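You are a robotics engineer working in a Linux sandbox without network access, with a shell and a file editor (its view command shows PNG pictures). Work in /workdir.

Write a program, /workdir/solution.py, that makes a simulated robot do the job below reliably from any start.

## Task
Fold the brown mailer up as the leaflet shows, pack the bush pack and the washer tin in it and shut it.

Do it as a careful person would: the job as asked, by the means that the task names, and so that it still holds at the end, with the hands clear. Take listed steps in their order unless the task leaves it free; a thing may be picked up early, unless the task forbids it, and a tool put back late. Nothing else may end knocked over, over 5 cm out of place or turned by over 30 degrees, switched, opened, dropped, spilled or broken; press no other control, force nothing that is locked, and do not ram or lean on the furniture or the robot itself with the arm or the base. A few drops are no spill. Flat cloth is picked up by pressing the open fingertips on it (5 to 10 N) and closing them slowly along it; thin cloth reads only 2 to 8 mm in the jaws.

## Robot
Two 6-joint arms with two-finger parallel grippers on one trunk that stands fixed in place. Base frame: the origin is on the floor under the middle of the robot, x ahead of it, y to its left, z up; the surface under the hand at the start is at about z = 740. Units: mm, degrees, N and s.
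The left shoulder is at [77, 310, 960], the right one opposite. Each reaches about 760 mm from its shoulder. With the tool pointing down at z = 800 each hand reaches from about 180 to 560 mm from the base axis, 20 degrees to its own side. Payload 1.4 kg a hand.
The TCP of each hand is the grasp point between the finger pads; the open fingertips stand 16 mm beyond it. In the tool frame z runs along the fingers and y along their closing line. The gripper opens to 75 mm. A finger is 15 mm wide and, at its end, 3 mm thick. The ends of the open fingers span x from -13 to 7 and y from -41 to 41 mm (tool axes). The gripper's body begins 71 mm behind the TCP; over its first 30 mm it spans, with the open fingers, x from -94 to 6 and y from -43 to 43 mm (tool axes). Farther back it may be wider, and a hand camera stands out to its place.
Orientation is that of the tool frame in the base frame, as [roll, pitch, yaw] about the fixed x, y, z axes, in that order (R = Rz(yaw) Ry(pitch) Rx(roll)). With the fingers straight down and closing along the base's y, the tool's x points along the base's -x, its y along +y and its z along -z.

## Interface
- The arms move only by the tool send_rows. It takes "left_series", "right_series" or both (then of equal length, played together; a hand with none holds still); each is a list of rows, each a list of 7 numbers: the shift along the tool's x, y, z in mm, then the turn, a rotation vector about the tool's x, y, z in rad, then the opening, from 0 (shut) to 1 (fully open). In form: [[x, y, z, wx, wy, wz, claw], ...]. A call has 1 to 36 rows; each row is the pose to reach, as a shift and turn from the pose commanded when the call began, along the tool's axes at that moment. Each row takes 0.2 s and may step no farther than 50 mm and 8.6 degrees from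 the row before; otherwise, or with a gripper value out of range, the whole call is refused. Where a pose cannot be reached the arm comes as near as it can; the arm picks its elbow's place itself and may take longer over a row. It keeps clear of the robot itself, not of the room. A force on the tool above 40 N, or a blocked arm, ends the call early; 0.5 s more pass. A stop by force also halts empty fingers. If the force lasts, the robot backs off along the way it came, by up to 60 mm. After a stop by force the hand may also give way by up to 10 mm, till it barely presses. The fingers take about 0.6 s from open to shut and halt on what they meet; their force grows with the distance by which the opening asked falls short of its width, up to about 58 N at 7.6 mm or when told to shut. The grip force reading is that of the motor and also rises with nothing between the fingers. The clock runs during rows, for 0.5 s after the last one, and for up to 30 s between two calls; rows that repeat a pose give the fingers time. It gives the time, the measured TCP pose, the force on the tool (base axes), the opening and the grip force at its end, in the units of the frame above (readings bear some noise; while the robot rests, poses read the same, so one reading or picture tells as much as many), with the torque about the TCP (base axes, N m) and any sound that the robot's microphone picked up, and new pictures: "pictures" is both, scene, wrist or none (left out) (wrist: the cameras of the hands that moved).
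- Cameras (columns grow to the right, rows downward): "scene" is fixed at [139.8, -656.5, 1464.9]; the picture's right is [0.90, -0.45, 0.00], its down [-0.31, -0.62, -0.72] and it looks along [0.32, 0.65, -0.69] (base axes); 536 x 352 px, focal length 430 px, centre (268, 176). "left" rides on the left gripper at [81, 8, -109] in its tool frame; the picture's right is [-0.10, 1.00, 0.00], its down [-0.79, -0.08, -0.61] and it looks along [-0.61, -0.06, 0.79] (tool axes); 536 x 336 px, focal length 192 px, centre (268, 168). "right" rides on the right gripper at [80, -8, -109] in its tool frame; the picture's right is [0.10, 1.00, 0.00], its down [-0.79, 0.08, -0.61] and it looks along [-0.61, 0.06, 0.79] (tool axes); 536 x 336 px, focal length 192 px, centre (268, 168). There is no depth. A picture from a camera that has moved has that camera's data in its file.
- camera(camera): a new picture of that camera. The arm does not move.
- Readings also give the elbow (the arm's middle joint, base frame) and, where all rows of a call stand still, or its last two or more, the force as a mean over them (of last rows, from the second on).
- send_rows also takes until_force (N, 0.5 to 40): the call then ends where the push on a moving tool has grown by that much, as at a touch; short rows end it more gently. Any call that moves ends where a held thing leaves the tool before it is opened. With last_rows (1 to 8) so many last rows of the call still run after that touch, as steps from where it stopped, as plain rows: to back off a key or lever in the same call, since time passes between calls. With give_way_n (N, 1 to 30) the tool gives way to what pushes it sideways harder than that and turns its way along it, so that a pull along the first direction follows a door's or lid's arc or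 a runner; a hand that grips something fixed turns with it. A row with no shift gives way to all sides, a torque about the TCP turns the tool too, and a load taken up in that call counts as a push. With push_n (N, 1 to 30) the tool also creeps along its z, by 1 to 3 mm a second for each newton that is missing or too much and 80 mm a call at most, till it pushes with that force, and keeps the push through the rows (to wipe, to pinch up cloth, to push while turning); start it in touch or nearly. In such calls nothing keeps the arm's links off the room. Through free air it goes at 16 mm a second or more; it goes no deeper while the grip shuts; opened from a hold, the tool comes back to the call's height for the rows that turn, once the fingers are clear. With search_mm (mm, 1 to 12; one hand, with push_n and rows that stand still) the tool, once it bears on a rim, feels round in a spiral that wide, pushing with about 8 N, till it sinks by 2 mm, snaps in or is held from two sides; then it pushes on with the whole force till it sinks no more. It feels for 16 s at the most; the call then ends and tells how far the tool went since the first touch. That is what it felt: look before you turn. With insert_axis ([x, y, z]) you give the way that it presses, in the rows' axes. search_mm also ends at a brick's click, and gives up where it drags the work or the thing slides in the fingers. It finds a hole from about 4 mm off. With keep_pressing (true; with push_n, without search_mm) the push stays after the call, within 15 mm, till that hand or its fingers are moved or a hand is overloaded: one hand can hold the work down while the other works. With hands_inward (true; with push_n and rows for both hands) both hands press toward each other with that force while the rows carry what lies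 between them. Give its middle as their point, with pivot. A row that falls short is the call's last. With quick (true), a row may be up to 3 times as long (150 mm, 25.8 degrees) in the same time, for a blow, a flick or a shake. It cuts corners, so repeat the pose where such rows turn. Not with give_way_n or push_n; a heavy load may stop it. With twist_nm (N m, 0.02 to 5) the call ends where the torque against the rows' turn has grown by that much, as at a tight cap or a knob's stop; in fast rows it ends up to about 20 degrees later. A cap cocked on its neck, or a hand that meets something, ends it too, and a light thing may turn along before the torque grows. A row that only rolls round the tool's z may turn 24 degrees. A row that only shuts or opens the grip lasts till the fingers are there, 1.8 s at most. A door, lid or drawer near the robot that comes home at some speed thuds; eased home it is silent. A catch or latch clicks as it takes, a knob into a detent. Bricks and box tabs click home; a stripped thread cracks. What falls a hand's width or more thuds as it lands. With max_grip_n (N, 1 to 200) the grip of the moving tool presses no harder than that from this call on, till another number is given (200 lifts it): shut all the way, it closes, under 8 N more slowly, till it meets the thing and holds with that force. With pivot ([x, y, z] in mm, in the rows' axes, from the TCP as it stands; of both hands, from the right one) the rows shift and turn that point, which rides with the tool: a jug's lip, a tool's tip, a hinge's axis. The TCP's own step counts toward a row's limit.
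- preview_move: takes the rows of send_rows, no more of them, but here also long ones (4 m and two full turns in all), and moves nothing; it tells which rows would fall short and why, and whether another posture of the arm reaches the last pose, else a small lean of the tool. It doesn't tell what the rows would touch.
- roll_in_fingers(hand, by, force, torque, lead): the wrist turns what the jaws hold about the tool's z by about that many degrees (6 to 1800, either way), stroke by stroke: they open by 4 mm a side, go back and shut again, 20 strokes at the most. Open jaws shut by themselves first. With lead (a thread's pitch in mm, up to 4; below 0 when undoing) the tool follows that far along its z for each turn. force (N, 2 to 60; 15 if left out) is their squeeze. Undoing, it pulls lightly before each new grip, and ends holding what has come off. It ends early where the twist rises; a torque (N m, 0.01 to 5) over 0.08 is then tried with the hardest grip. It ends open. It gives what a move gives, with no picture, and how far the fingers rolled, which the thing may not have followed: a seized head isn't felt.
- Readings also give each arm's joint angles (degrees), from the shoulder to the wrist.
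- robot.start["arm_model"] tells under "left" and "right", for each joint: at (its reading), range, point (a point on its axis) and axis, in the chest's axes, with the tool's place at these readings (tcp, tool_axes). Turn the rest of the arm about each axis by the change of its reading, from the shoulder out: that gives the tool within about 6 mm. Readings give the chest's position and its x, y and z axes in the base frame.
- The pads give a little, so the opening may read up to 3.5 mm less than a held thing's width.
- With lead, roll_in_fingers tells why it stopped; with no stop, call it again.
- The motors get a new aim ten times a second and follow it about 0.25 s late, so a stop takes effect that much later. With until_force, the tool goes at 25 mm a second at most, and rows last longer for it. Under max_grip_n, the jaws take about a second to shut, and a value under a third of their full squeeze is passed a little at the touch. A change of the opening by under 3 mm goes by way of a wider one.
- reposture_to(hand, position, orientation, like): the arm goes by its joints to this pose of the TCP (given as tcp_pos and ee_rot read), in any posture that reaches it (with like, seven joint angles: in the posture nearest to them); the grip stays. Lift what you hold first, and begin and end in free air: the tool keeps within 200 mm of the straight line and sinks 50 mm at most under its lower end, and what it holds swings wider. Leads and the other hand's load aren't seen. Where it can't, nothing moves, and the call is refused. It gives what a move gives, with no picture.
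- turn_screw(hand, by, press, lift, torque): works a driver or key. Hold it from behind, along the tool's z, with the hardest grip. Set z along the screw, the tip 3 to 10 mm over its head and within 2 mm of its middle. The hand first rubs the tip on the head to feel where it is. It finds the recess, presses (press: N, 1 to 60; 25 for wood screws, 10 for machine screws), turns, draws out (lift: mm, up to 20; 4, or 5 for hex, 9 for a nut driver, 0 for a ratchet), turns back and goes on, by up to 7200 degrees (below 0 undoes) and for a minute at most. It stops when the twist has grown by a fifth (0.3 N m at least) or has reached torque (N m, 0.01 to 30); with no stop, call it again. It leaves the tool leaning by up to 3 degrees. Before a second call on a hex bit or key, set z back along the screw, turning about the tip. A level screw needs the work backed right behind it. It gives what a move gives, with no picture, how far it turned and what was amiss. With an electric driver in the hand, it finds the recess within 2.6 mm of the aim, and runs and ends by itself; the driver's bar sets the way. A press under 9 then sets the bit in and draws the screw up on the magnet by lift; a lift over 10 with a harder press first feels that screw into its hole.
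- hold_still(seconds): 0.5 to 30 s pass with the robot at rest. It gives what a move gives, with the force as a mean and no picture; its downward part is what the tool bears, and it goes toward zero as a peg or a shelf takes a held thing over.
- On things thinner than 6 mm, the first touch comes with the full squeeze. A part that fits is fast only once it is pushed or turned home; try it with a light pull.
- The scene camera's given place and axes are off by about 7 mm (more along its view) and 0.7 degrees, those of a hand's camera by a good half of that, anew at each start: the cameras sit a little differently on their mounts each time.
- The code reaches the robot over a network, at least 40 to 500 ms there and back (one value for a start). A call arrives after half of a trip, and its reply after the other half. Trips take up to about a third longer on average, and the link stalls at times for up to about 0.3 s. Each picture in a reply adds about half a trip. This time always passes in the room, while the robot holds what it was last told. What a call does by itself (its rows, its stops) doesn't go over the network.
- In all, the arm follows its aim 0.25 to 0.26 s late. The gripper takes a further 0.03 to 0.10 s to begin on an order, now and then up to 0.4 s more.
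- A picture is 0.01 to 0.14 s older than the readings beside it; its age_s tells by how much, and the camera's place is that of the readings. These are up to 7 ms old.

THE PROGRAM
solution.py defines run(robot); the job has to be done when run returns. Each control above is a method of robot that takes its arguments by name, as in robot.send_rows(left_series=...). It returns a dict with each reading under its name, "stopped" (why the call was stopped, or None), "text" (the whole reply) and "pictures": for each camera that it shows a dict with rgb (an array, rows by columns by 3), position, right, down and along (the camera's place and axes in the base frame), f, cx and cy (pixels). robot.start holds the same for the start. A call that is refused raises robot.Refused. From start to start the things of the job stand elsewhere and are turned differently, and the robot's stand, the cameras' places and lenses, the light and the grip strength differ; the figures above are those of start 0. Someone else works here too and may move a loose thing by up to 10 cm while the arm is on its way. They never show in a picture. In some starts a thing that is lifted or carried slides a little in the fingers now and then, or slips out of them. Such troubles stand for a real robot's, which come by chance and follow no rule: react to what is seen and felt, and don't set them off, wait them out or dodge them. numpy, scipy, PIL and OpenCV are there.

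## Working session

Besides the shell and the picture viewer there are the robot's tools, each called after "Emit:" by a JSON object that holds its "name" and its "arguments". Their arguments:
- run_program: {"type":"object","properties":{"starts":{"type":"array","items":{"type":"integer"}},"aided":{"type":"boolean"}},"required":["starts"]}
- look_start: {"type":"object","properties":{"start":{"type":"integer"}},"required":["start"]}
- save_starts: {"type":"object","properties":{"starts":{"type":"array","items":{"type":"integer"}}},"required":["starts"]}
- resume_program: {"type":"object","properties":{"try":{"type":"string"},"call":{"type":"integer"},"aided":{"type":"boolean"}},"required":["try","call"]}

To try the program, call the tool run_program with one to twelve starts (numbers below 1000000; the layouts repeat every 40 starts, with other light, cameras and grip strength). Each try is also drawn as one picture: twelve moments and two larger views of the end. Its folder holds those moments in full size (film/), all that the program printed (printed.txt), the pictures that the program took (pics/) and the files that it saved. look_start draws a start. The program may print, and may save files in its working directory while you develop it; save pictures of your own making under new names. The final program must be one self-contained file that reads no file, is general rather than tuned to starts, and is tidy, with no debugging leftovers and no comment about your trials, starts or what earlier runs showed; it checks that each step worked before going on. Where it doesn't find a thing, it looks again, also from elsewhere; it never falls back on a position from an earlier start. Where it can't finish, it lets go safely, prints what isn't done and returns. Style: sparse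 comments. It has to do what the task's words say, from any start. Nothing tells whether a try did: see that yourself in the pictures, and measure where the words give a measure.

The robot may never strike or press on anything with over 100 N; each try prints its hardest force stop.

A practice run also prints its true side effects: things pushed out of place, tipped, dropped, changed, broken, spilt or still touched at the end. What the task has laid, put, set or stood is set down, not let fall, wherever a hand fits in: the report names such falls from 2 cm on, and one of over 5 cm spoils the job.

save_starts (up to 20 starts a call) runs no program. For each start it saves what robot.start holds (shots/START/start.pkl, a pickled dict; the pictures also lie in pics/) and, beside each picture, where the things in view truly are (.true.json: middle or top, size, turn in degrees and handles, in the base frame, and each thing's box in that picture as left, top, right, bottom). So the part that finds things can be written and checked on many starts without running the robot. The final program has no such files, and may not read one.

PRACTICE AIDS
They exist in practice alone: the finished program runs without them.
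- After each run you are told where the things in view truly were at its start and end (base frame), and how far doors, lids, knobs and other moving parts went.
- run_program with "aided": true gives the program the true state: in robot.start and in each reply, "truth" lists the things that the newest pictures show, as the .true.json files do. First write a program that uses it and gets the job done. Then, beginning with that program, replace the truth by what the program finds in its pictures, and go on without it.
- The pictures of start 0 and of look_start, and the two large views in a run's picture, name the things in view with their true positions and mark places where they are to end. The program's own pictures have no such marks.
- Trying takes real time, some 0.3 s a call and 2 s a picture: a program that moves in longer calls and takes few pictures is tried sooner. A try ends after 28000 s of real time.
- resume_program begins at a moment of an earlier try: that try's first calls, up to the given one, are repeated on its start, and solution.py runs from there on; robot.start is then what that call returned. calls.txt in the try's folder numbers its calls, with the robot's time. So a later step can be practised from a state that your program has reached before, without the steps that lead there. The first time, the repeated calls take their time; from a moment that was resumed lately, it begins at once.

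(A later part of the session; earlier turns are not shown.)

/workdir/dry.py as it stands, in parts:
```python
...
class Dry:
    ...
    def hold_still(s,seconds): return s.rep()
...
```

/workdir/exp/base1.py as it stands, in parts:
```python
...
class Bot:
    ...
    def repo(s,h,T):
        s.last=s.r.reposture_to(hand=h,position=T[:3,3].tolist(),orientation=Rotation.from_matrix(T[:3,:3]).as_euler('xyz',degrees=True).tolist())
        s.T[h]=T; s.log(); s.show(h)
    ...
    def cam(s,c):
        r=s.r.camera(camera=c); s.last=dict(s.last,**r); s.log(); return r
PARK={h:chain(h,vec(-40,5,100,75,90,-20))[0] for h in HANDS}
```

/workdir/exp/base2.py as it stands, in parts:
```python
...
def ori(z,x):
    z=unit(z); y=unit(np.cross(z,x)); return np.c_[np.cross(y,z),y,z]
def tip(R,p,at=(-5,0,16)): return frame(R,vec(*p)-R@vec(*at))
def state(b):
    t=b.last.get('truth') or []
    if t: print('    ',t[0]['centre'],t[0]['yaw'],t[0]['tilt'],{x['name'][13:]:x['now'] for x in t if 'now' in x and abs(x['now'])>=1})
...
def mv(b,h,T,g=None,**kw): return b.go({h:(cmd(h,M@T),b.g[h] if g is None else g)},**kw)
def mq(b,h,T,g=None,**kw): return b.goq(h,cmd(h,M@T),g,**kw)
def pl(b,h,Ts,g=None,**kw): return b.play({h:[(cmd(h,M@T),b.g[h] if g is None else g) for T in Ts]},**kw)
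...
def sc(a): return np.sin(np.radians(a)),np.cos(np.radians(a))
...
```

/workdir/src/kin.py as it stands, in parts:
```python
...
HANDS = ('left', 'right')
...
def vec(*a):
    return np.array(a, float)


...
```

```bash
cd /workdir && ls && cat src/kin.py && cat exp/base1.py && cat exp/base2.py && cat exp/e4.py
```

```text
cal.py
cal2.py
cal3.py
dry.py
exp
fing.py
geo.py
last.sh
log.pkl
mont.py
out.txt
pics
runs
shots
solution.py
src
start0
t.py
v
import numpy as np
import cv2
from scipy import ndimage
from scipy.optimize import least_squares
from scipy.spatial.transform import Rotation

X, Y, Z = np.eye(3)
DOWN = np.diag([-1.0, 1.0, -1.0])
HANDS = ('left', 'right')
SIDE = {'left': 1.0, 'right': -1.0}


def vec(*a):
    return np.array(a, float)


def unit(v):
    return np.asarray(v, float) / np.linalg.norm(v)


def expm(w):
    return cv2.Rodrigues(np.asarray(w, float))[0]


def logm(R):
    return Rotation.from_matrix(R).as_rotvec()


def rot(axis, deg):
    return expm(unit(axis) * np.radians(deg))


def frame(R=None, p=(0, 0, 0)):
    T = np.eye(4)
    if R is not None:
        T[:3, :3] = R
    T[:3, 3] = p
    return T


def inv(T):
    return frame(T[:3, :3].T, -T[:3, :3].T @ T[:3, 3])


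def apply(T, p):
    return np.asarray(p, float) @ T[:3, :3].T + T[:3, 3]


def about(point, axis, deg):
    R = rot(axis, deg)
    return frame(R, np.asarray(point, float) - R @ point)


def wrap(deg):
    return (deg + 180.0) % 360.0 - 180.0


JOINT_LO = vec(-148, -88, 2, -88, 2, -118)
JOINT_HI = vec(173, 118, 175, 88, 178, 118)
JOINT_ZERO = vec(0, 0, 90, 90, 90, 0)
JOINT_AT = vec((60, 0, 960), (80, 0, 960), (80, 0, 1224), (325, 0, 1284), (325, 0, 1210), (325, 0, 1210))
TCP_AT = vec(281, 0, 1043.7)


def chain(hand, q):
    """Tool frame, joint axes and joint points for the joint angles q."""
    s = SIDE[hand]
    T, axes, points = frame(p=(0, 300 * s, 0)), [], []
    for p, a, d in zip(JOINT_AT, (-s * Z, Y, Y, Y, s * X, s * Z), q - JOINT_ZERO):
        axes.append(T[:3, :3] @ a)
        points.append(apply(T, p))
        T = T @ about(p, a, d)
    return T @ frame(DOWN, TCP_AT), np.array(axes), np.array(points)


def joints_for(hand, T):
    """Joint angles for the tool frame T, and the least margin to a limit (degrees)."""
    s = SIDE[hand]
    x, z = T[:3, 0], T[:3, 2]
    w = T[:3, 3] - 166.3 * z - 44 * x - vec(60, 300 * s, 960)
    yaw = np.arctan2(w[1], w[0])
    out, across = vec(np.cos(yaw), np.sin(yaw), 0), vec(-np.sin(yaw), np.cos(yaw), 0)
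    pitch = np.arctan2(-z @ out, -z[2])
    side = np.arcsin(np.clip(z @ across, -1, 1))
    r, h = w @ out - 20 + 74 * np.sin(pitch), w[2] + 74 * np.cos(pitch)
    d, fore = np.hypot(r, h), np.hypot(245, 60)
    over = max(0.0, d - 264 - fore + 0.01)
    d -= over
    q2 = np.arctan2(r, h) - np.arccos(np.clip((264 ** 2 + d * d - fore ** 2) / (2 * 264 * d), -1, 1))
    q3 = np.arccos(np.clip((d * d - 264 ** 2 - fore ** 2) / (2 * 264 * fore), -1, 1)) + np.arctan2(60, 245)
    x0 = expm(across * pitch) @ -out
    roll = np.arctan2(np.cross(x0, x) @ z, x0 @ x)
    q = np.degrees([-s * yaw, q2, q3, pitch + np.pi - q2 - q3, np.pi / 2 + s * side, -s * roll])
    return q, min((q - JOINT_LO).min(), (JOINT_HI - q).min(), (q[2] - 24) / 2) - over
import pickle, json, time
np.set_printoptions(precision=1, suppress=True, linewidth=200)
def rpy(a): return Rotation.from_euler('xyz', a, degrees=True).as_matrix()
LOG=[]
class Bot:
    def __init__(s, robot):
        s.r = robot; s.last = robot.start; s.n=0
        s.T = {h: s.read(h) for h in HANDS}
        s.g = {h: min(1, s.last[h + '_opening'] / 74.9) for h in HANDS}
        s.log()
    def read(s,h): return frame(rpy(s.last[h + '_ee_rot']), s.last[h + '_tcp_pos'])
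    def log(s):
        LOG.append(dict(s.last, n=s.n, cmd={h:s.T[h].copy() for h in HANDS}, g=dict(s.g))); s.n+=1
    def save(s): pickle.dump(LOG,open('log.pkl','wb'))
    def show(s,h):
        print(s.n-1, h, 'cmd', s.T[h][:3,3], 'err', (s.read(h) - s.T[h])[:3,3], 'rerr', np.degrees(logm(s.read(h)[:3,:3] @ s.T[h][:3,:3].T)), 'F', s.last[h + '_wrist_force'], 'dq', np.delete(s.last[h + '_joint angles'],2)-joints_for(h,s.T[h])[0], 'op', s.last[h + '_opening'], 't', s.last['time_s'], s.last['stopped'] or '', [l for l in s.last['text'].split('\n') if not l.startswith(('left_','right_','chest','time'))] or '')
    def repo(s,h,T):
        s.last=s.r.reposture_to(hand=h,position=T[:3,3].tolist(),orientation=Rotation.from_matrix(T[:3,:3]).as_euler('xyz',degrees=True).tolist())
        s.T[h]=T; s.log(); s.show(h)
    def play(s,path,**kw):
        n=len(next(iter(path.values())))
        for h in path:
            m=min(joints_for(h,T)[1] for T,g in path[h])
            if m<1: print('MARGIN',h,m,[joints_for(h,T)[0] for T,g in path[h]][-1])
        for i in range(0, n, 36):
            a = {}
            for h in path:
                a[h + '_series'] = [[*map(float,(inv(s.T[h])@T)[:3,3]), *map(float, logm((inv(s.T[h])@T)[:3,:3])), float(g)] for T, g in path[h][i:i + 36]]
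                s.T[h], s.g[h] = path[h][i:i + 36][-1]
            s.last = s.r.send_rows(**a, **(kw if i+36>=n else {k:v for k,v in kw.items() if k!='pictures'}))
            for h in path:
                if s.last['stopped'] or h+' hand out of reach' in s.last['text']: s.T[h]=s.read(h)
            s.log()
        for h in path: s.show(h)
        return s.last
    def go(s, tg, v=30, w=8, **kw):
        n = 1
        for h, (T, g) in tg.items():
            D=inv(s.T[h])@T
            n = max(n, int(np.ceil(np.linalg.norm(D[:3,3]) / v)), int(np.ceil(np.degrees(np.linalg.norm(logm(D[:3,:3]))) / w)))
        path={}
        for h,(T,g) in tg.items():
            D=inv(s.T[h])@T
            path[h]=[(s.T[h]@frame(expm(logm(D[:3,:3])*k/n),D[:3,3]*k/n),g) for k in range(1,n+1)]
        return s.play(path,**kw)
    def goq(s,h,T,g=None,**kw):
        g=s.g[h] if g is None else g
        q0,q1=joints_for(h,s.T[h])[0],joints_for(h,T)[0]
        n=1
        while True:
            Ts=[chain(h,q0+(q1-q0)*k/n)[0] for k in range(n+1)]
            if all(np.linalg.norm((a-b)[:3,3])<35 and np.linalg.norm(logm(a[:3,:3].T@b[:3,:3]))<.14 for a,b in zip(Ts,Ts[1:])): break
            n+=1
        return s.play({h:[(T,g) for T in Ts[1:]]},**kw)
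    def cam(s,c):
        r=s.r.camera(camera=c); s.last=dict(s.last,**r); s.log(); return r
PARK={h:chain(h,vec(-40,5,100,75,90,-20))[0] for h in HANDS}
import sys
OUT=open('out.txt','w')
def print(*a): OUT.write(' '.join(str(x) for x in a)+'\n'); OUT.flush()
OFF={'left':vec(0.82,-0.78,1.08,-1.8,0.48,-4.26),'right':vec(0.48,-0.04,0.11,-0.34,1.06,0.68)}
M=frame(rot(Z,-93.45),(365,47.3,740))
def cmd(h,T): return chain(h,joints_for(h,T)[0]-OFF[h])[0]
def true(b,h): return chain(h,joints_for(h,b.read(h))[0]+OFF[h])[0]
def ori(z,x):
    z=unit(z); y=unit(np.cross(z,x)); return np.c_[np.cross(y,z),y,z]
def tip(R,p,at=(-5,0,16)): return frame(R,vec(*p)-R@vec(*at))
def state(b):
    t=b.last.get('truth') or []
    if t: print('    ',t[0]['centre'],t[0]['yaw'],t[0]['tilt'],{x['name'][13:]:x['now'] for x in t if 'now' in x and abs(x['now'])>=1})
def show(s,h):
    T=inv(M)@true(s,h); C=inv(M)@chain(h,joints_for(h,s.T[h])[0]+OFF[h])[0]
    print(s.n-1,h[0],'aim',apply(C,(-5,0,16)),'is',apply(T,(-5,0,16)),'F',M[:3,:3].T@s.last[h+'_wrist_force'],'op',s.last[h+'_opening'],s.last['stopped'] or '', [l for l in s.last['text'].split('\n') if not l.startswith(('left_','right_','chest','time','stop')) and 'joints allow' not in l] or '')
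    if s.last.get('pictures'): state(s)
    if s.last['stopped']: raise StopIteration
Bot.show=show
def mv(b,h,T,g=None,**kw): return b.go({h:(cmd(h,M@T),b.g[h] if g is None else g)},**kw)
def mq(b,h,T,g=None,**kw): return b.goq(h,cmd(h,M@T),g,**kw)
def pl(b,h,Ts,g=None,**kw): return b.play({h:[(cmd(h,M@T),b.g[h] if g is None else g) for T in Ts]},**kw)
def run(robot):
    b=Bot(robot)
    try: main(b)
    except StopIteration: pass
    finally: b.save()
def sc(a): return np.sin(np.radians(a)),np.cos(np.radians(a))
def poly(pts,v):
    pts=[vec(*p) for p in pts]; o=[]
    for a,c in zip(pts,pts[1:]):
        n=max(1,int(np.ceil(np.linalg.norm(c-a)/v))); o+=[a+(c-a)*k/n for k in range(1,n+1)]
    return o
def main(b):
    for h in HANDS: b.repo(h,PARK[h])
    RL=ori((.7,0,-1),(-1,0,0))
    mq(b,'left',tip(RL,(-20,10,30)),1)
    mv(b,'left',tip(RL,(-20,10,-6)),v=10)
    s,c=sc(8)
    RR=ori((-.7,s,-c),(1,0,0)); at=(6,-37.5*np.sign(RR[1,1]),16)
    P=lambda r,a:vec(35,-54-r*sc(a)[1],r*sc(a)[0])
    mq(b,'right',tip(RR,(35,-124,50),at),1)
    for top in (35,40,55,70):
        for z in (8,-.5): mv(b,'right',tip(RR,(35,-123,z),at),v=15)
        pl(b,'right',[tip(RR,p,at) for p in [P(65,0),P(61,0),P(57,0),P(56,3)]+[P(56,a) for a in np.linspace(8,top,int(top/7))]],pictures='wrist')
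        mv(b,'right',tip(RR,P(85,top),at),v=15,pictures='wrist')
        mv(b,'right',tip(RR,(35,-130,30),at),v=15,pictures='wrist')
        a=[x['now'] for x in b.last['truth'] if 'front wall' in x['name']][0]
        if a>12: break
    s,c=sc(20)
    RR=ori((-.7,s,-c),(1,0,0)); at=(6,0,16)
    mv(b,'right',tip(RR,(35,-135,50),at),0)
    mv(b,'right',tip(RR,(35,-135,4),at),0)
    mv(b,'right',tip(RR,P(50,6),at),0,v=8)
    for top in (75,90,105,120,135):
        pl(b,'right',[tip(RR,P(50,a),at) for a in np.linspace(10,top,int(top/10))],pictures='wrist')
        pl(b,'right',[tip(RR,P(50,a),at) for a in np.linspace(top,10,int(top/15))]+[tip(RR,P(75,5),at)],pictures='wrist')
    b.r.hold_still(seconds=20); b.cam('right'); state(b)
```

```bash
cd /workdir && cat geo.py && cat dry.py && cat last.sh && cat mont.py && ls runs runs/009* start0 start0/pics
```

```text
import sys; sys.path.insert(0,'src')
from kin import *
def box(x,y,z): return vec(*[(a,b,c) for a in x for b in y for c in z])
def cyl(a,b,r,n=12):
    a,b=vec(*a),vec(*b); d=unit(b-a); u=unit(np.cross(d,[.3,.5,.81])); v=np.cross(d,u)
    ring=np.array([r*(np.cos(t)*u+np.sin(t)*v) for t in np.arange(n)*2*np.pi/n])
    return np.vstack([a+ring,b+ring])
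def links(h,q):
    s=SIDE[h]; T=frame(p=(0,300*s,0)); o=[]
    for p,a,d in zip(JOINT_AT,(-s*Z,Y,Y,Y,s*X,s*Z),q-JOINT_ZERO):
        T=T@about(p,a,d); o.append(T)
    return o
FINGER=[vec((-6,0,16),(6.5,0,16),(-6,2.6,16),(6.5,2.6,16),(7.4,0,-14),(7.4,6.5,-14),(-31,0,-14),(-31,6.5,-14)),
        vec((7.4,0,-14),(7.4,6.5,-14),(-31,0,-14),(-31,6.5,-14),(7.4,2,-62),(7.4,24,-54),(7.4,24,-62),(-62,2,-48),(-62,20,-48),(-88,2,-62),(-88,24,-62)),
        box((-88,7),(-32,25),(-71,-62))]
HAND=[box((-94,6),(-45,45),(-93,-71)),cyl((-44,0,-93),(-44,0,-197),30),cyl((-20,0,-135),(75,0,-118),7,6),cyl((78,0,-106),(92,0,-125),18,6)]
ARM=[(1,cyl((80,0,960),(80,0,1224),34)),(2,cyl((80,-45,1224),(80,45,1224),40)),(2,cyl((110,0,1284),(325,0,1284),30)),(2,cyl((325,-35,1284),(325,35,1284),33)),
     (3,cyl((365,0,1210),(425,0,1210),33)),(3,np.vstack([box((330,365),(-35,35),(1270,1300)),box((365,395),(-33,33),(1215,1245))])),(4,cyl((345,0,1210),(365,0,1210),26))]
def hulls(h,q,op):
    L=links(h,q); T=L[5]@frame(DOWN,TCP_AT)
    o=[apply(T,(f+[0,op/2,0])*[1,s,1]) for s in (1,-1) for f in FINGER]+[apply(T,p) for p in HAND]
    return o+[apply(L[k],p) for k,p in ARM]
PLATE=box((-60,150),(-430,430),(845,893))
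if __name__=='__main__':
    from cal import *
    ims=[]
    for s in (0,12,25,23):
        d=pickle.load(open(f'shots/{s}/start.pkl','rb')); p=d['pictures']['scene']; C=inv(camT(p))
        im=cv2.resize((255*(p['rgb']/255)**.6).astype('u1'),None,fx=1.5,fy=1.5,interpolation=cv2.INTER_CUBIC)
        for h in HANDS:
            for P in hulls(h,np.delete(d[h+'_joint angles'],2),75)+[PLATE]:
                cv2.polylines(im,[cv2.convexHull((proj(p,C,P)*1.5).astype('i4'))],True,(255,0,0))
        ims.append(im)
    mont(ims,2)
# kinematic dry run of solution.py: joint margins and clearances
from geo import *
import pickle, json, runpy, mujoco
def rpy(a): return Rotation.from_euler('xyz', a, degrees=True).as_matrix()
NAMES='tip+ fin+ rack+ tip- fin- rack- plate motor stalk cam upper elbow fore j4 j5 bracket hub'.split()
def gjk(A,B):
    from scipy.optimize import nnls
    v=A.mean(0)-B.mean(0); S=[]
    for _ in range(30):
        w=A[(A@v).argmin()]-B[(B@v).argmax()]
        if S and v@v-v@w<1e-3*(v@v)+1e-6: break
        S.append(w); P=np.array(S); l=nnls(np.vstack([P.T,np.full(len(S),1e4)]),[0,0,0,1e4])[0]; l/=l.sum(); v=l@P; S=[s for s,k in zip(S,l) if k>1e-9]
        if v@v<1e-2: return 0.
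    return np.linalg.norm(v)
def clear(HA,HB,na=NAMES,nb=NAMES,lim=60):
    best=(lim,'','')
    ca=[(a.mean(0),np.linalg.norm(a-a.mean(0),axis=1).max()) for a in HA]; cb=[(a.mean(0),np.linalg.norm(a-a.mean(0),axis=1).max()) for a in HB]
    for d,i,j in sorted((np.linalg.norm(a[0]-b[0])-a[1]-b[1],i,j) for i,a in enumerate(ca) for j,b in enumerate(cb)):
        if d>best[0]: break
        best=min(best,(round(gjk(HA[i],HB[j])),na[i],nb[j]))
    return best
class Dry:
    Refused=ValueError
    def __init__(s,n):
        s.start=pickle.load(open(f'shots/{n}/start.pkl','rb')); s.start['truth']=[dict(name='brown mailer front wall',now=20,centre=0,yaw=0,tilt=0)]
        s.T={h:frame(rpy(s.start[h+'_ee_rot']),s.start[h+'_tcp_pos']) for h in HANDS}; s.g={h:1 for h in HANDS}; s.n=0
    def rep(s):
        r=dict(s.start,text='',pictures={}); s.n+=1
        for h in HANDS: r[h+'_tcp_pos']=s.T[h][:3,3]; r[h+'_ee_rot']=Rotation.from_matrix(s.T[h][:3,:3]).as_euler('xyz',degrees=True)
        return r
    def reposture_to(s,hand,position,orientation): s.T[hand]=frame(rpy(orientation),position); return s.rep()
    def camera(s,camera): return s.rep()
    def hold_still(s,seconds): return s.rep()
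    def send_rows(s,**k):
        rows={h:k[h+'_series'] for h in HANDS if h+'_series' in k}; T0=dict(s.T); c=(99,);t=(99,); m=(99,)
        for i in range(len(next(iter(rows.values())))):
            for h in rows:
                r=rows[h][i]; N=T0[h]@frame(expm(r[3:6]),r[:3]); D=inv(s.T[h])@N
                assert np.linalg.norm(D[:3,3])<=50*(1+2*k.get('quick',0)) and np.linalg.norm(logm(D[:3,:3]))<=.15*(1+2*k.get('quick',0)),(s.n+1,i)
                s.T[h]=N; s.g[h]=r[6]
            H={h:hulls(h,joints_for(h,s.T[h])[0],s.g[h]*75) for h in HANDS}
            c=min(c,clear(H['left'],H['right'],lim=30),*[clear(H[h][:10]+H[h][13:],[PLATE],NAMES[:10]+NAMES[13:],['trunk'],30) for h in rows])
            t=min(t,*[(round(P[:,2].min()-740),n) for h in rows for P,n in zip(H[h],NAMES) if n[:3] not in ('tip',)])
            m=min(m,*[(round(joints_for(h,s.T[h])[1]),h,joints_for(h,s.T[h])[0].round().tolist()) for h in rows])
        if c[0]<20 or t[0]<8 or m[0]<3: sys.stdout.write(f'{s.n+1} {c} {t} {m}\n')
        return s.rep()
if __name__=='__main__': runpy.run_path('solution.py')['run'](Dry(19))
R=$(ls -d runs/*/ | tail -1); cat $R/out.txt | tail -n +3; python3 mont.py ${2:-4} ${3:-0.7} $(ls $R/pics/*$1*.png | grep -v /000_)
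import sys, glob, numpy as np, cv2
from PIL import Image
def mont(ims, cols=3, out='v/a.png', labels=None):
    h=max(i.shape[0] for i in ims); w=max(i.shape[1] for i in ims)
    rows=(len(ims)+cols-1)//cols
    o=np.zeros((rows*h,cols*w,3),'u1')
    for k,i in enumerate(ims):
        y,x=k//cols*h,k%cols*w
        o[y:y+i.shape[0],x:x+i.shape[1]]=i
        if labels: cv2.putText(o,str(labels[k]),(x+3,y+14),0,.5,(255,255,0),1,cv2.LINE_AA)
    Image.fromarray(o).save(out)
if __name__=='__main__':
    cols=int(sys.argv[1]); sc=float(sys.argv[2]); fs=sys.argv[3:]
    mont([cv2.resize(np.array(Image.open(f).convert('RGB')),None,fx=sc,fy=sc,interpolation=cv2.INTER_CUBIC if sc>1 else cv2.INTER_AREA) for f in fs],cols,labels=[f.split('/')[-1][:-4] for f in fs])
runs:
003_start0
004_start17
004_start19
005_start19
006_start19
007_start19
008_start19
009_start19

runs/009_start19:
calls.txt
film
film.png
log.pkl
out.txt
pics
printed.txt
solution.py

start0:
pics

start0/pics:
000_left.json
000_left.png
000_right.json
000_right.png
000_scene.json
000_scene.png
```

View /workdir/start0/pics/000_scene.png

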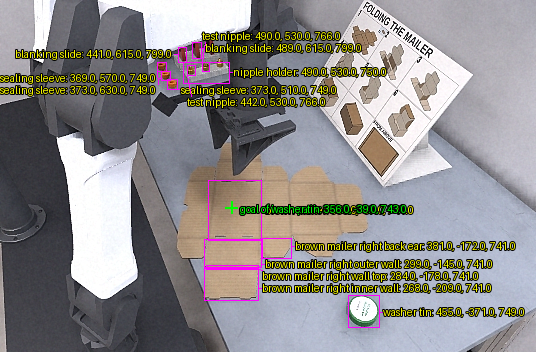

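View /workdir/runs/009_start19/film.png

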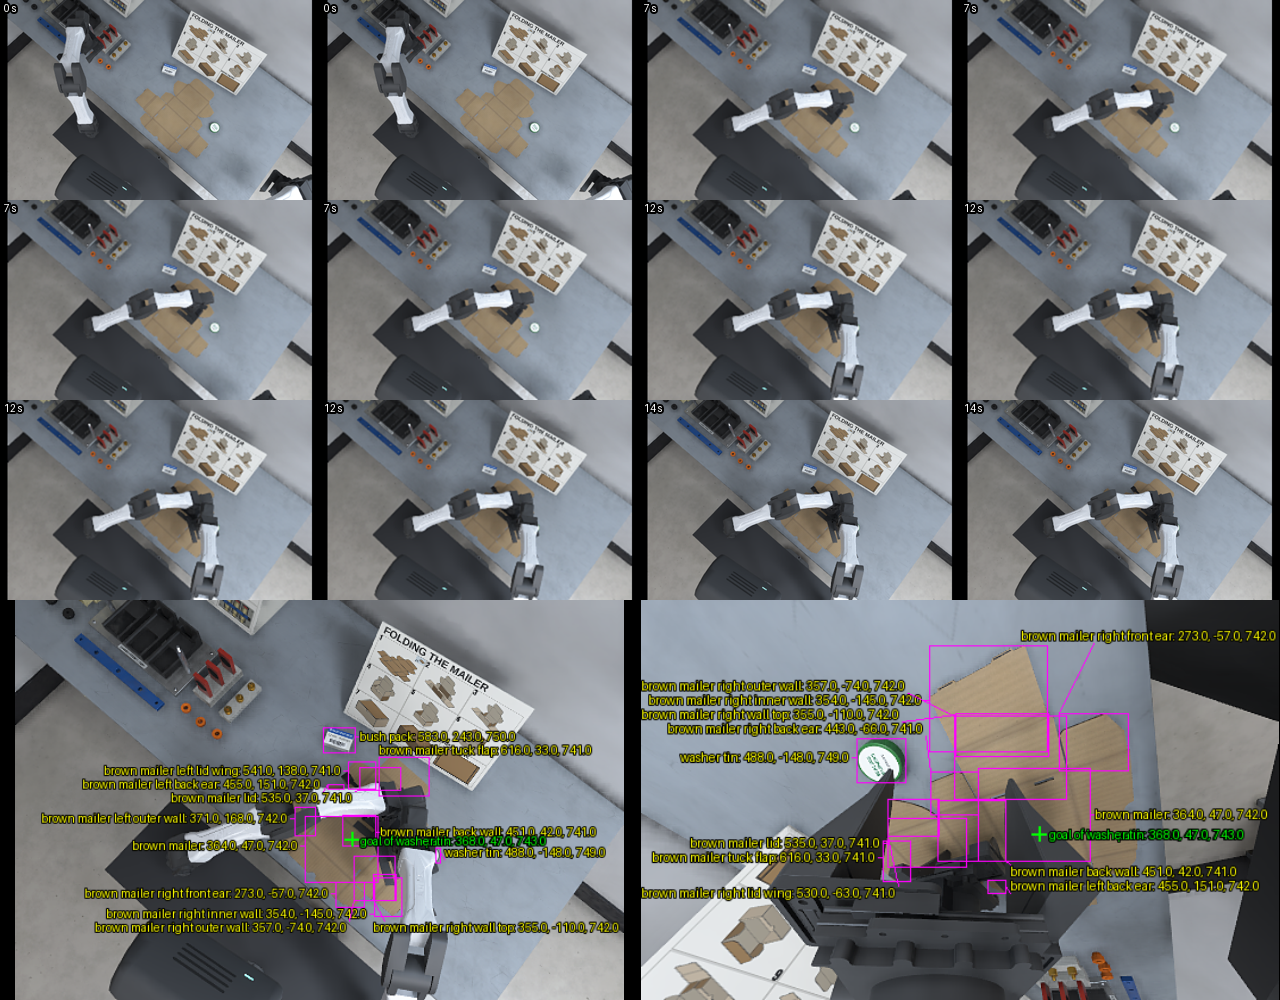

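```bash
cd /workdir && cat cal.py && cat cal3.py | head -80 && cat fing.py && cat shots/19/pics/*scene.true.json | head -c 5000
```

```text
import sys; sys.path.insert(0,'src')
from kin import *
from mont import mont
import pickle, json
np.set_printoptions(precision=2,suppress=True,linewidth=200)
def rpy(a): return Rotation.from_euler('xyz', a, degrees=True).as_matrix()
HALF=vec((0,-108),(5.5,-109.5),(9.5,-113.5),(11,-118.5),(85,-118.5),(85,-117),(108,-116),(133,-102),(133,-63),(130,-57),(130,-55.5),(153,-55.5),(153,-51),(223,-49),(223,49),(153,51),(153,55.5),(130,55.5),(130,57),(133,63),(133,102),(108,116),(85,117),(78,120),(95,127),(112,141),(125,156),(131,169),(131,196),(77,218),(77,223.5),(72,223.5),(72,266),(70,274),(64,280),(56,282),(0,282))
def samples(H,step=4):
    P=np.vstack([H,H[-2:0:-1]*[-1,1]]); o=[];n=[];idx=[]
    for i,(a,b) in enumerate(zip(P,np.roll(P,-1,0))):
        L=np.linalg.norm(b-a)
        if L<5.5: continue
        k=max(1,int((L-4)/step))
        for t in (2+(np.arange(k)+.5)/k*(L-4))/L:
            o.append([*(a+(b-a)*t),0]); n.append([(b-a)[1]/L,-(b-a)[0]/L,0]); idx.append((i,t))
    return np.array(o),np.array(n),np.array(idx)
def camT(p):
    R=np.array([p['right'],p['down'],p['along']]).T
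    u,_,v=np.linalg.svd(R)
    return frame(u@v,p['position'])
def proj(p,C,P):
    c=apply(C,P); z=np.maximum(c[...,2:],1)
    return c[...,:2]/z*p['f']+[p['cx']-.5,p['cy']-.5]
def samp(im,uv): return cv2.remap(im,uv[...,0].astype('f4'),uv[...,1].astype('f4'),cv2.INTER_LINEAR,borderMode=cv2.BORDER_CONSTANT,borderValue=np.nan)
def fit(p,M,H=HALF,ranges=(25,15,8,4,3,3)):
    P0,N,idx=samples(H)
    rgb=p['rgb'].astype('f4')
    F=np.log(rgb[...,0]+8)-np.log(rgb[...,2]+8); V=rgb.mean(2)
    F=cv2.GaussianBlur(F,(0,0),.6)
    C=inv(camT(p))@M
    dark=np.percentile(V[:130],50)*.5
    for r in ranges:
        eye=inv(C)[:3,3]
        P=P0.copy(); P[:,2]=np.where(((eye-P)*N).sum(1)>0,0,3)
        uv=proj(p,C,P); t=proj(p,C,P+np.cross(Z,N))-uv; sc=np.linalg.norm(t,axis=1); t/=sc[:,None]+1e-9
        n=np.c_[t[:,1],-t[:,0]]; n*=np.sign(((proj(p,C,P+N)-uv)*n).sum(1))[:,None]
        s=np.arange(-r-3,r+3.01,.5)
        pts=uv[:,None]+n[:,None]*s[None,:,None]
        f=samp(F,pts); v=samp(V,pts)
        g=np.nan_to_num(f[:,4:-8]+f[:,2:-10]*.5-f[:,8:-4]-f[:,10:-2]*.5)/1.5
        g[np.nan_to_num(np.minimum(v[:,:-12],v[:,12:]))<dark]=0
        k=np.clip((g*(1-.3*(s[6:-6]/r)**2)).argmax(1),1,g.shape[1]-2); i=np.arange(len(k))
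        a,b,c=g[i,k-1],g[i,k],g[i,k+1]
        off=s[6:-6][k]+.5*np.clip(.5*(a-c)/(a-2*b+c-1e-9),-1,1)
        ok=(b>.22)&(a>0)&(c>0)&(apply(C,P)[:,2]>30)
        tg=uv+n*off[:,None]
        if ok.sum()<20: return None
        res=lambda x:((proj(p,frame(expm(x[:3]),x[3:]*200)@C,P[ok])-tg[ok])*n[ok]).sum(1)
        o=least_squares(res,np.zeros(6),loss='cauchy',f_scale=r/6)
        C=frame(expm(o.x[:3]),o.x[3:]*200)@C
    return dict(C=C,ok=ok,res=o.fun,tg=tg[ok],n=n[ok],idx=idx[ok],z=P[ok,2],uv=proj(p,C,P))
if __name__=='__main__':
    out=[];ims=[]
    for run in ('004_start19','004_start17'):
        L=pickle.load(open(f'runs/{run}/log.pkl','rb'))
        m=L[0]['truth'][0]; M=frame(rot(Z,m['yaw']),[*m['centre'][:2],740])
        for l in L:
            for h,p in l['pictures'].items():
                if h=='scene': continue
                r=fit(p,M)
                if r is None or r['ok'].sum()<120 or np.median(abs(r['res']))>.5: continue
                T=frame(rpy(l[h+'_ee_rot']),l[h+'_tcp_pos']); K=inv(T)@camT(p); Tt=M@inv(r['C'])@inv(K)
                print(run[-2:],h[0],l['n'],r['ok'].sum(),round(np.median(abs(r['res'])),2),(Tt-T)[:3,3].round(1),np.degrees(logm((inv(T)@Tt)[:3,:3])).round(1))
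                out.append(dict(r,run=run,h=h,l={k:v for k,v in l.items() if k!='pictures'},p={k:v for k,v in p.items() if k!='rgb'},M=M,T=T,K=K))
                im=p['rgb'].copy()
                for u in r['uv'][r['ok']]: cv2.circle(im,tuple(np.round(u).astype(int)),0,(255,0,0))
                ims.append(im)
    pickle.dump(out,open('v/cal.pkl','wb')); mont(ims[::14][:6],3)
from cal import *
D=pickle.load(open('v/cal2.pkl','rb')); V,cams=pickle.load(open('v/fing.pkl','rb'))
K0={}
for h in HANDS:
    s=SIDE[h]; R=np.array([[-0.0976*s,-0.7869,-0.6093],[0.9952,-0.0772*s,-0.0598*s],[0,-0.6122,0.7907]]); u,_,v=np.linalg.svd(R); K0[h]=frame(u@v,(80.1,7.95*s,-109.5))
def grav(h,q):
    T,A,P=chain(h,q)
    ms=[(1.4,(P[1]+P[2])/2,2),(1.0,(P[2]+P[3])/2,3),(.45,(P[3]+P[4])/2+A[4]*SIDE[h]*40,4),(.4,P[4],5),(.6,apply(T,(-35,0,-110)),6)]
    return np.array([sum(m*9.81e-3*np.cross(c-P[j],-Z)@A[j] for m,c,k in ms if j<k) for j in range(6)])
for d in D:
    d['q']=joints_for(d['h'],d['T'])[0]; d['g']=grav(d['h'],d['q'])
    d['lag']=joints_for(d['h'],d['l']['cmd'][d['h']])[0]-d['q']
print(np.std([(inv(K0[d['h']])@d['K'])[:3,3] for d in D],0),np.std([d['q']-np.delete(d['l'][d['h']+'_joint angles'],2) for d in D],0))
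for run in ('004_start19','004_start17'):
    S=[d for d in D if d['run']==run and d['l']['n']>0]
    for use in ((0,0,0),(1,0,0),(1,1,0),(1,1,1)):
        def model(x,d):
            h=d['h']; y=x[3:].reshape(2,-1)[HANDS.index(h)]; c=cams[int(run[-2:]),h]
            dq=y[:6]+use[0]*y[9:15]*(d['g']-[0,9,4.7,.4,0,0])+use[1]*y[15:21]*np.tanh(d['g']/.05)*[0,0,0,1,1,1]+use[2]*y[21:27]*np.tanh(d['lag']/.1)
            return chain(h,d['q']+dq)[0], frame(expm(np.radians(y[6:9])))@K0[h]@frame(expm(np.radians(c[:3])),c[3:]), d['M']@frame(rot(Z,x[0]),(x[1],x[2],0))
        sig=np.r_[.3,.3,.3,np.tile(np.r_[[3]*6,[.15]*3,[1]*18],2)]
        def err(x,d):
            T,K,M=model(x,d); Tt=M@inv(d['C'])@inv(K)
            return np.r_[(Tt-T)[:3,3],np.degrees(logm((inv(T)@Tt)[:3,:3]))]
        o=least_squares(lambda x:np.concatenate([err(x,d)/[.7,.7,.7,.2,.2,.2] for d in S]+[x/sig]),np.zeros(57),method='lm',max_nfev=200)
        for i,h in enumerate(HANDS):
            E=np.array([err(o.x,d) for d in S if d['h']==h]); y=o.x[3:].reshape(2,-1)[i]
            print(run,h,use,'rms',np.sqrt((E**2).mean(0)),'off',y[:6],y[6:9],o.x[:3])
            if sum(use)==3: print('  grav',y[9:15],'back',y[15:21],'lag',y[21:])
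from cal import *
from scipy.sparse import lil_matrix
K0={}
for h in HANDS:
    s=SIDE[h]; R=np.array([[-0.0976*s,-0.7869,-0.6093],[0.9952,-0.0772*s,-0.0598*s],[0,-0.6122,0.7907]]); u,_,v=np.linalg.svd(R); K0[h]=frame(u@v,(80.1,7.95*s,-109.5))
px=vec((375,622),(210,440),(245,383),(476,172),(543,82),(552,82),(567,130),(568,250),(564,530),(770,530),(770,460),(795,437),(988,426),(956,200),(947,90),(953,51),(961,51),(1035,142),(1235,290),(1295,362),(1367,473),(1248,642))/4+[80,130]
dep=vec(115,85,92,130,147,147,145,140,125, 80,80,82,80,140,143,143,143,126,92,85,76,110)
sg=np.r_[[-1]*9,[1]*13]
V0=apply(K0['left'],np.c_[(px-[267.5,167.5])/191.7,np.ones(len(px))]*dep[:,None]); V0[:,1]-=sg*37.45
idx=[]
for i in range(len(px)-1):
    if i==8: continue
    L=np.linalg.norm(px[i+1]-px[i]); k=max(1,int(L/4))
    idx+=[(i,(j+.5)/k) for j in range(k)]
idx=np.array(idx); I=idx[:,0].astype(int); Tt=idx[:,1:]
def model(V,h,op):
    V=(V+np.outer(sg,Y)*op/2)*[1,SIDE[h],1]
    return V[I]*(1-Tt)+V[I+1]*Tt, V[I+1]-V[I]
pics=[]
for s in range(40):
    d=pickle.load(open(f'shots/{s}/start.pkl','rb'))
    for h in HANDS: pics.append(((s,h),d['pictures'][h],d[h+'_opening']))
for s in (19,17):
    for l in pickle.load(open(f'runs/004_start{s}/log.pkl','rb'))[1:]:
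        for h,p in l['pictures'].items():
            if h!='scene': pics.append(((s,h),p,l[h+'_opening']))
cams={k:np.zeros(6) for k,_,_ in pics}
def KK(h,x): return inv(K0[h]@frame(expm(np.radians(x[:3])),x[3:]))
def meas(V,k,p,op,r):
    h=k[1]; P,D=model(V,h,op); C=KK(h,cams[k]); uv=proj(p,C,P); t=proj(p,C,P+D*.01)-uv; t/=np.linalg.norm(t,axis=1)[:,None]
    n=np.c_[t[:,1],-t[:,0]]*SIDE[h]
    G=p['rgb'].astype('f4').max(2); s=np.arange(-r-1,r+1.01,.5)
    f=samp(G,uv[:,None]+n[:,None]*s[None,:,None]); g=np.nan_to_num(f[:,3:-1]-f[:,1:-3]); sc=np.nan_to_num(g/(f[:,:-4]+30))
    j=np.clip(sc.argmax(1),2,g.shape[1]-3); i=np.arange(len(j)); j=j+(g[i,j+1]>g[i,j])
    a,b,c=g[i,j-1],g[i,j],g[i,j+1]; off=s[2:-2][j]+.5*np.clip(.5*(a-c)/(a-2*b+c-1e-9),-1,1)
    ok=b>12
    if op<60: ok&=~np.isin(I,(0,9,10,11,20))&~((I==7)&(Tt[:,0]>.5))
    if op<10: ok&=np.isin(I,(2,3,16,17,18))
    return ok,(uv+n*off[:,None])[ok],n[ok]
sig=np.r_[[.4]*3,[4]*3]
def res(V,x,k,p,op,m): return ((proj(p,KK(k[1],x),model(V,k[1],op)[0][m[0]])-m[1])*m[2]).sum(1)
V=V0.copy(); keys=list(cams)
for it in range(3):
    for k,p,op in pics[:80]:
        for r in (22,14,8,4):
            m=meas(V,k,p,op,r)
            cams[k]=least_squares(lambda x:np.r_[res(V,x,k,p,op,m),x/sig*r/6],cams[k],loss='soft_l1',f_scale=r/8).x
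    for r in (5,2):
        ms=[meas(V,k,p,op,r) for k,p,op in pics]; nv=V.size
        def f(x):
            V=V0+x[:nv].reshape(-1,3); c=x[nv:].reshape(-1,6)
            rr=np.concatenate([res(V,c[keys.index(k)],k,p,op,m) for (k,p,op),m in zip(pics,ms)])/.3
            return np.r_[np.sign(rr)*np.sqrt(np.log1p(rr*rr)),x[:nv]/6,(c/sig).ravel()]
        x0=np.r_[(V-V0).ravel(),np.ravel([cams[k] for k in keys])]
        S=lil_matrix((len(f(x0)),len(x0)),dtype=int); a=0
        for (k,_,_),m in zip(pics,ms):
            n=m[0].sum(); S[a:a+n,:nv]=1; j=nv+6*keys.index(k); S[a:a+n,j:j+6]=1; a+=n
        for j in range(len(x0)): S[a+j,j]=1
        from scipy.optimize._numdiff import approx_derivative
        for _ in range(6):
            J=approx_derivative(f,x0,method='2-point',abs_step=1e-5,sparsity=S); x0=x0-np.linalg.solve((J.T@J).toarray(),J.T@f(x0))*.7
        V=V0+x0[:nv].reshape(-1,3); cams=dict(zip(keys,x0[nv:].reshape(-1,6)))
    c=np.array(list(cams.values())); print(c.mean(0),c.std(0))
print(V.round(2).tolist())
print(sorted([(round(np.median(abs(res(V,cams[k],k,p,op,m))),2),int(m[0].sum()),k) for (k,p,op),m in zip(pics[:80],ms)])[::-1][:8])
for s in (19,17):
    for h in HANDS: print(s,h,cams[s,h])
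pickle.dump((V,cams),open('v/fing.pkl','wb'))
{"time_s": 0.0, "things": [{"name": "brown mailer", "centre": [364.0, 47.0, 741.0], "size": [176.0, 108.0, 3.0], "yaw": -93.0, "tilt": 0, "foot_top_z": [740.0, 743.0], "box": [255, 183, 322, 248]}, {"name": "bush pack", "centre": [583.0, 243.0, 750.0], "size": [74.0, 50.0, 20.0], "yaw": -69.0, "tilt": 0, "foot_top_z": [740.0, 760.0], "box": [271, 112, 299, 134]}, {"name": "brown mailer inside", "top": [368.0, 47.0, 743.0], "size": [132.0, 81.0], "yaw": -93.0}, {"name": "washer tin", "centre": [488.0, -148.0, 749.0], "size": [52.0, 52.0, 18.0], "yaw": -103.0, "tilt": 0, "foot_top_z": [740.0, 758.0], "box": [355, 216, 374, 234]}, {"name": "sealing sleeve", "centre": [369.0, 570.0, 749.0], "size": [28.0, 28.0, 19.0], "yaw": -90.0, "tilt": 0, "foot_top_z": [740.0, 758.0], "box": [159, 103, 168, 112]}, {"name": "blanking slide", "centre": [441.0, 615.0, 799.0], "size": [44.0, 13.0, 106.0], "yaw": -90.0, "tilt": 0, "foot_top_z": [746.0, 852.0], "box": [157, 63, 174, 86]}, {"name": "sealing sleeve", "centre": [373.0, 510.0, 749.0], "size": [28.0, 28.0, 19.0], "yaw": -90.0, "tilt": 0, "foot_top_z": [740.0, 758.0], "box": [173, 113, 183, 123]}, {"name": "sealing sleeve", "centre": [373.0, 630.0, 749.0], "size": [28.0, 28.0, 19.0], "yaw": -90.0, "tilt": 0, "foot_top_z": [740.0, 758.0]}, {"name": "test nipple", "centre": [442.0, 530.0, 766.0], "size": [22.0, 22.0, 37.0], "yaw": -90.0, "tilt": 0, "foot_top_z": [748.0, 785.0], "box": [184, 93, 191, 101]}, {"name": "blanking slide", "centre": [489.0, 615.0, 799.0], "size": [44.0, 13.0, 106.0], "yaw": -90.0, "tilt": 0, "foot_top_z": [746.0, 852.0], "box": [168, 53, 185, 76]}, {"name": "test nipple", "centre": [490.0, 530.0, 766.0], "size": [22.0, 22.0, 37.0], "yaw": -90.0, "tilt": 0, "foot_top_z":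 [748.0, 785.0], "box": [194, 83, 202, 91]}, {"name": "nipple holder", "centre": [490.0, 530.0, 750.0], "size": [40.0, 136.0, 20.0], "yaw": -90.0, "tilt": 0, "foot_top_z": [740.0, 760.0], "box": [179, 70, 217, 108]}, {"name": "slide holder", "centre": [490.0, 615.0, 755.0], "size": [64.0, 136.0, 30.0], "yaw": -90.0, "tilt": 0, "foot_top_z": [740.0, 770.0], "box": [166, 55, 201, 95]}, {"name": "blanking slide", "centre": [537.0, 615.0, 799.0], "size": [44.0, 13.0, 106.0], "yaw": -90.0, "tilt": 0, "foot_top_z": [746.0, 852.0], "box": [178, 42, 195, 66]}, {"name": "test nipple", "centre": [538.0, 530.0, 766.0], "size": [22.0, 22.0, 37.0], "yaw": -90.0, "tilt": 0, "foot_top_z": [748.0, 785.0], "box": [204, 72, 212, 80]}, {"name": "clamp bar", "centre": [330.0, 860.0, 746.0], "size": [340.0, 30.0, 12.0], "yaw": -90.0, "tilt": 0, "foot_top_z": [740.0, 752.0], "box": [52, 29, 130, 95]}]}
```

```bash
cd /workdir && cat > exp/e4.py <<'E'
def main(b):
    for h in HANDS: b.repo(h,PARK[h])
    RL=ori((.7,0,-1),(-1,0,0))
    mq(b,'left',tip(RL,(-30,8,30)),1)
    mv(b,'left',tip(RL,(-30,8,-6)),v=10)
    s,c=sc(8)
    RR=ori((-.7,s,-c),(1,0,0)); at=(6,-37.5*np.sign(RR[1,1]),16)
    P=lambda r,a:vec(50,-54-r*sc(a)[1],r*sc(a)[0])
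    mq(b,'right',tip(RR,(50,-124,50),at),1)
    for top in (35,45,55,70):
        for z in (8,-.5): mv(b,'right',tip(RR,(50,-123,z),at),v=15)
        pl(b,'right',[tip(RR,p,at) for p in [P(65,0),P(61,0),P(57,0),P(56,3)]+[P(56,a) for a in np.linspace(8,top,int(top/7))]],pictures='wrist')
        mv(b,'right',tip(RR,P(85,top),at),v=15,pictures='wrist')
        mv(b,'right',tip(RR,(50,-130,30),at),v=15,pictures='wrist')
        a=[x['now'] for x in b.last['truth'] if 'front wall' in x['name']][0]
        if a>12: break
    s,c=sc(2)
    RR=ori((-.7,s,-c),(1,0,0)); at=(6,0,16)
    mv(b,'right',tip(RR,(50,-130,50),at),0)
    mv(b,'right',tip(RR,(50,-130,3),at),0)
    mv(b,'right',tip(RR,P(50,4),at),0,v=8)
    for top in (75,90,105,120,135):
        pl(b,'right',[tip(RR,P(50,a),at) for a in np.linspace(10,top,int(top/10))],pictures='wrist')
        pl(b,'right',[tip(RR,P(50,a),at) for a in np.linspace(top,10,int(top/15))]+[tip(RR,P(75,5),at)],pictures='wrist')
    b.r.hold_still(seconds=20); b.cam('right'); state(b)
E
cat src/kin.py exp/base1.py exp/base2.py exp/e4.py > solution.py; python3 dry.py
```

```text
4 (30, '', '') (7, 'fin+') (46, 'left', [24.0, 32.0, 117.0, 18.0, 57.0, -60.0])
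```

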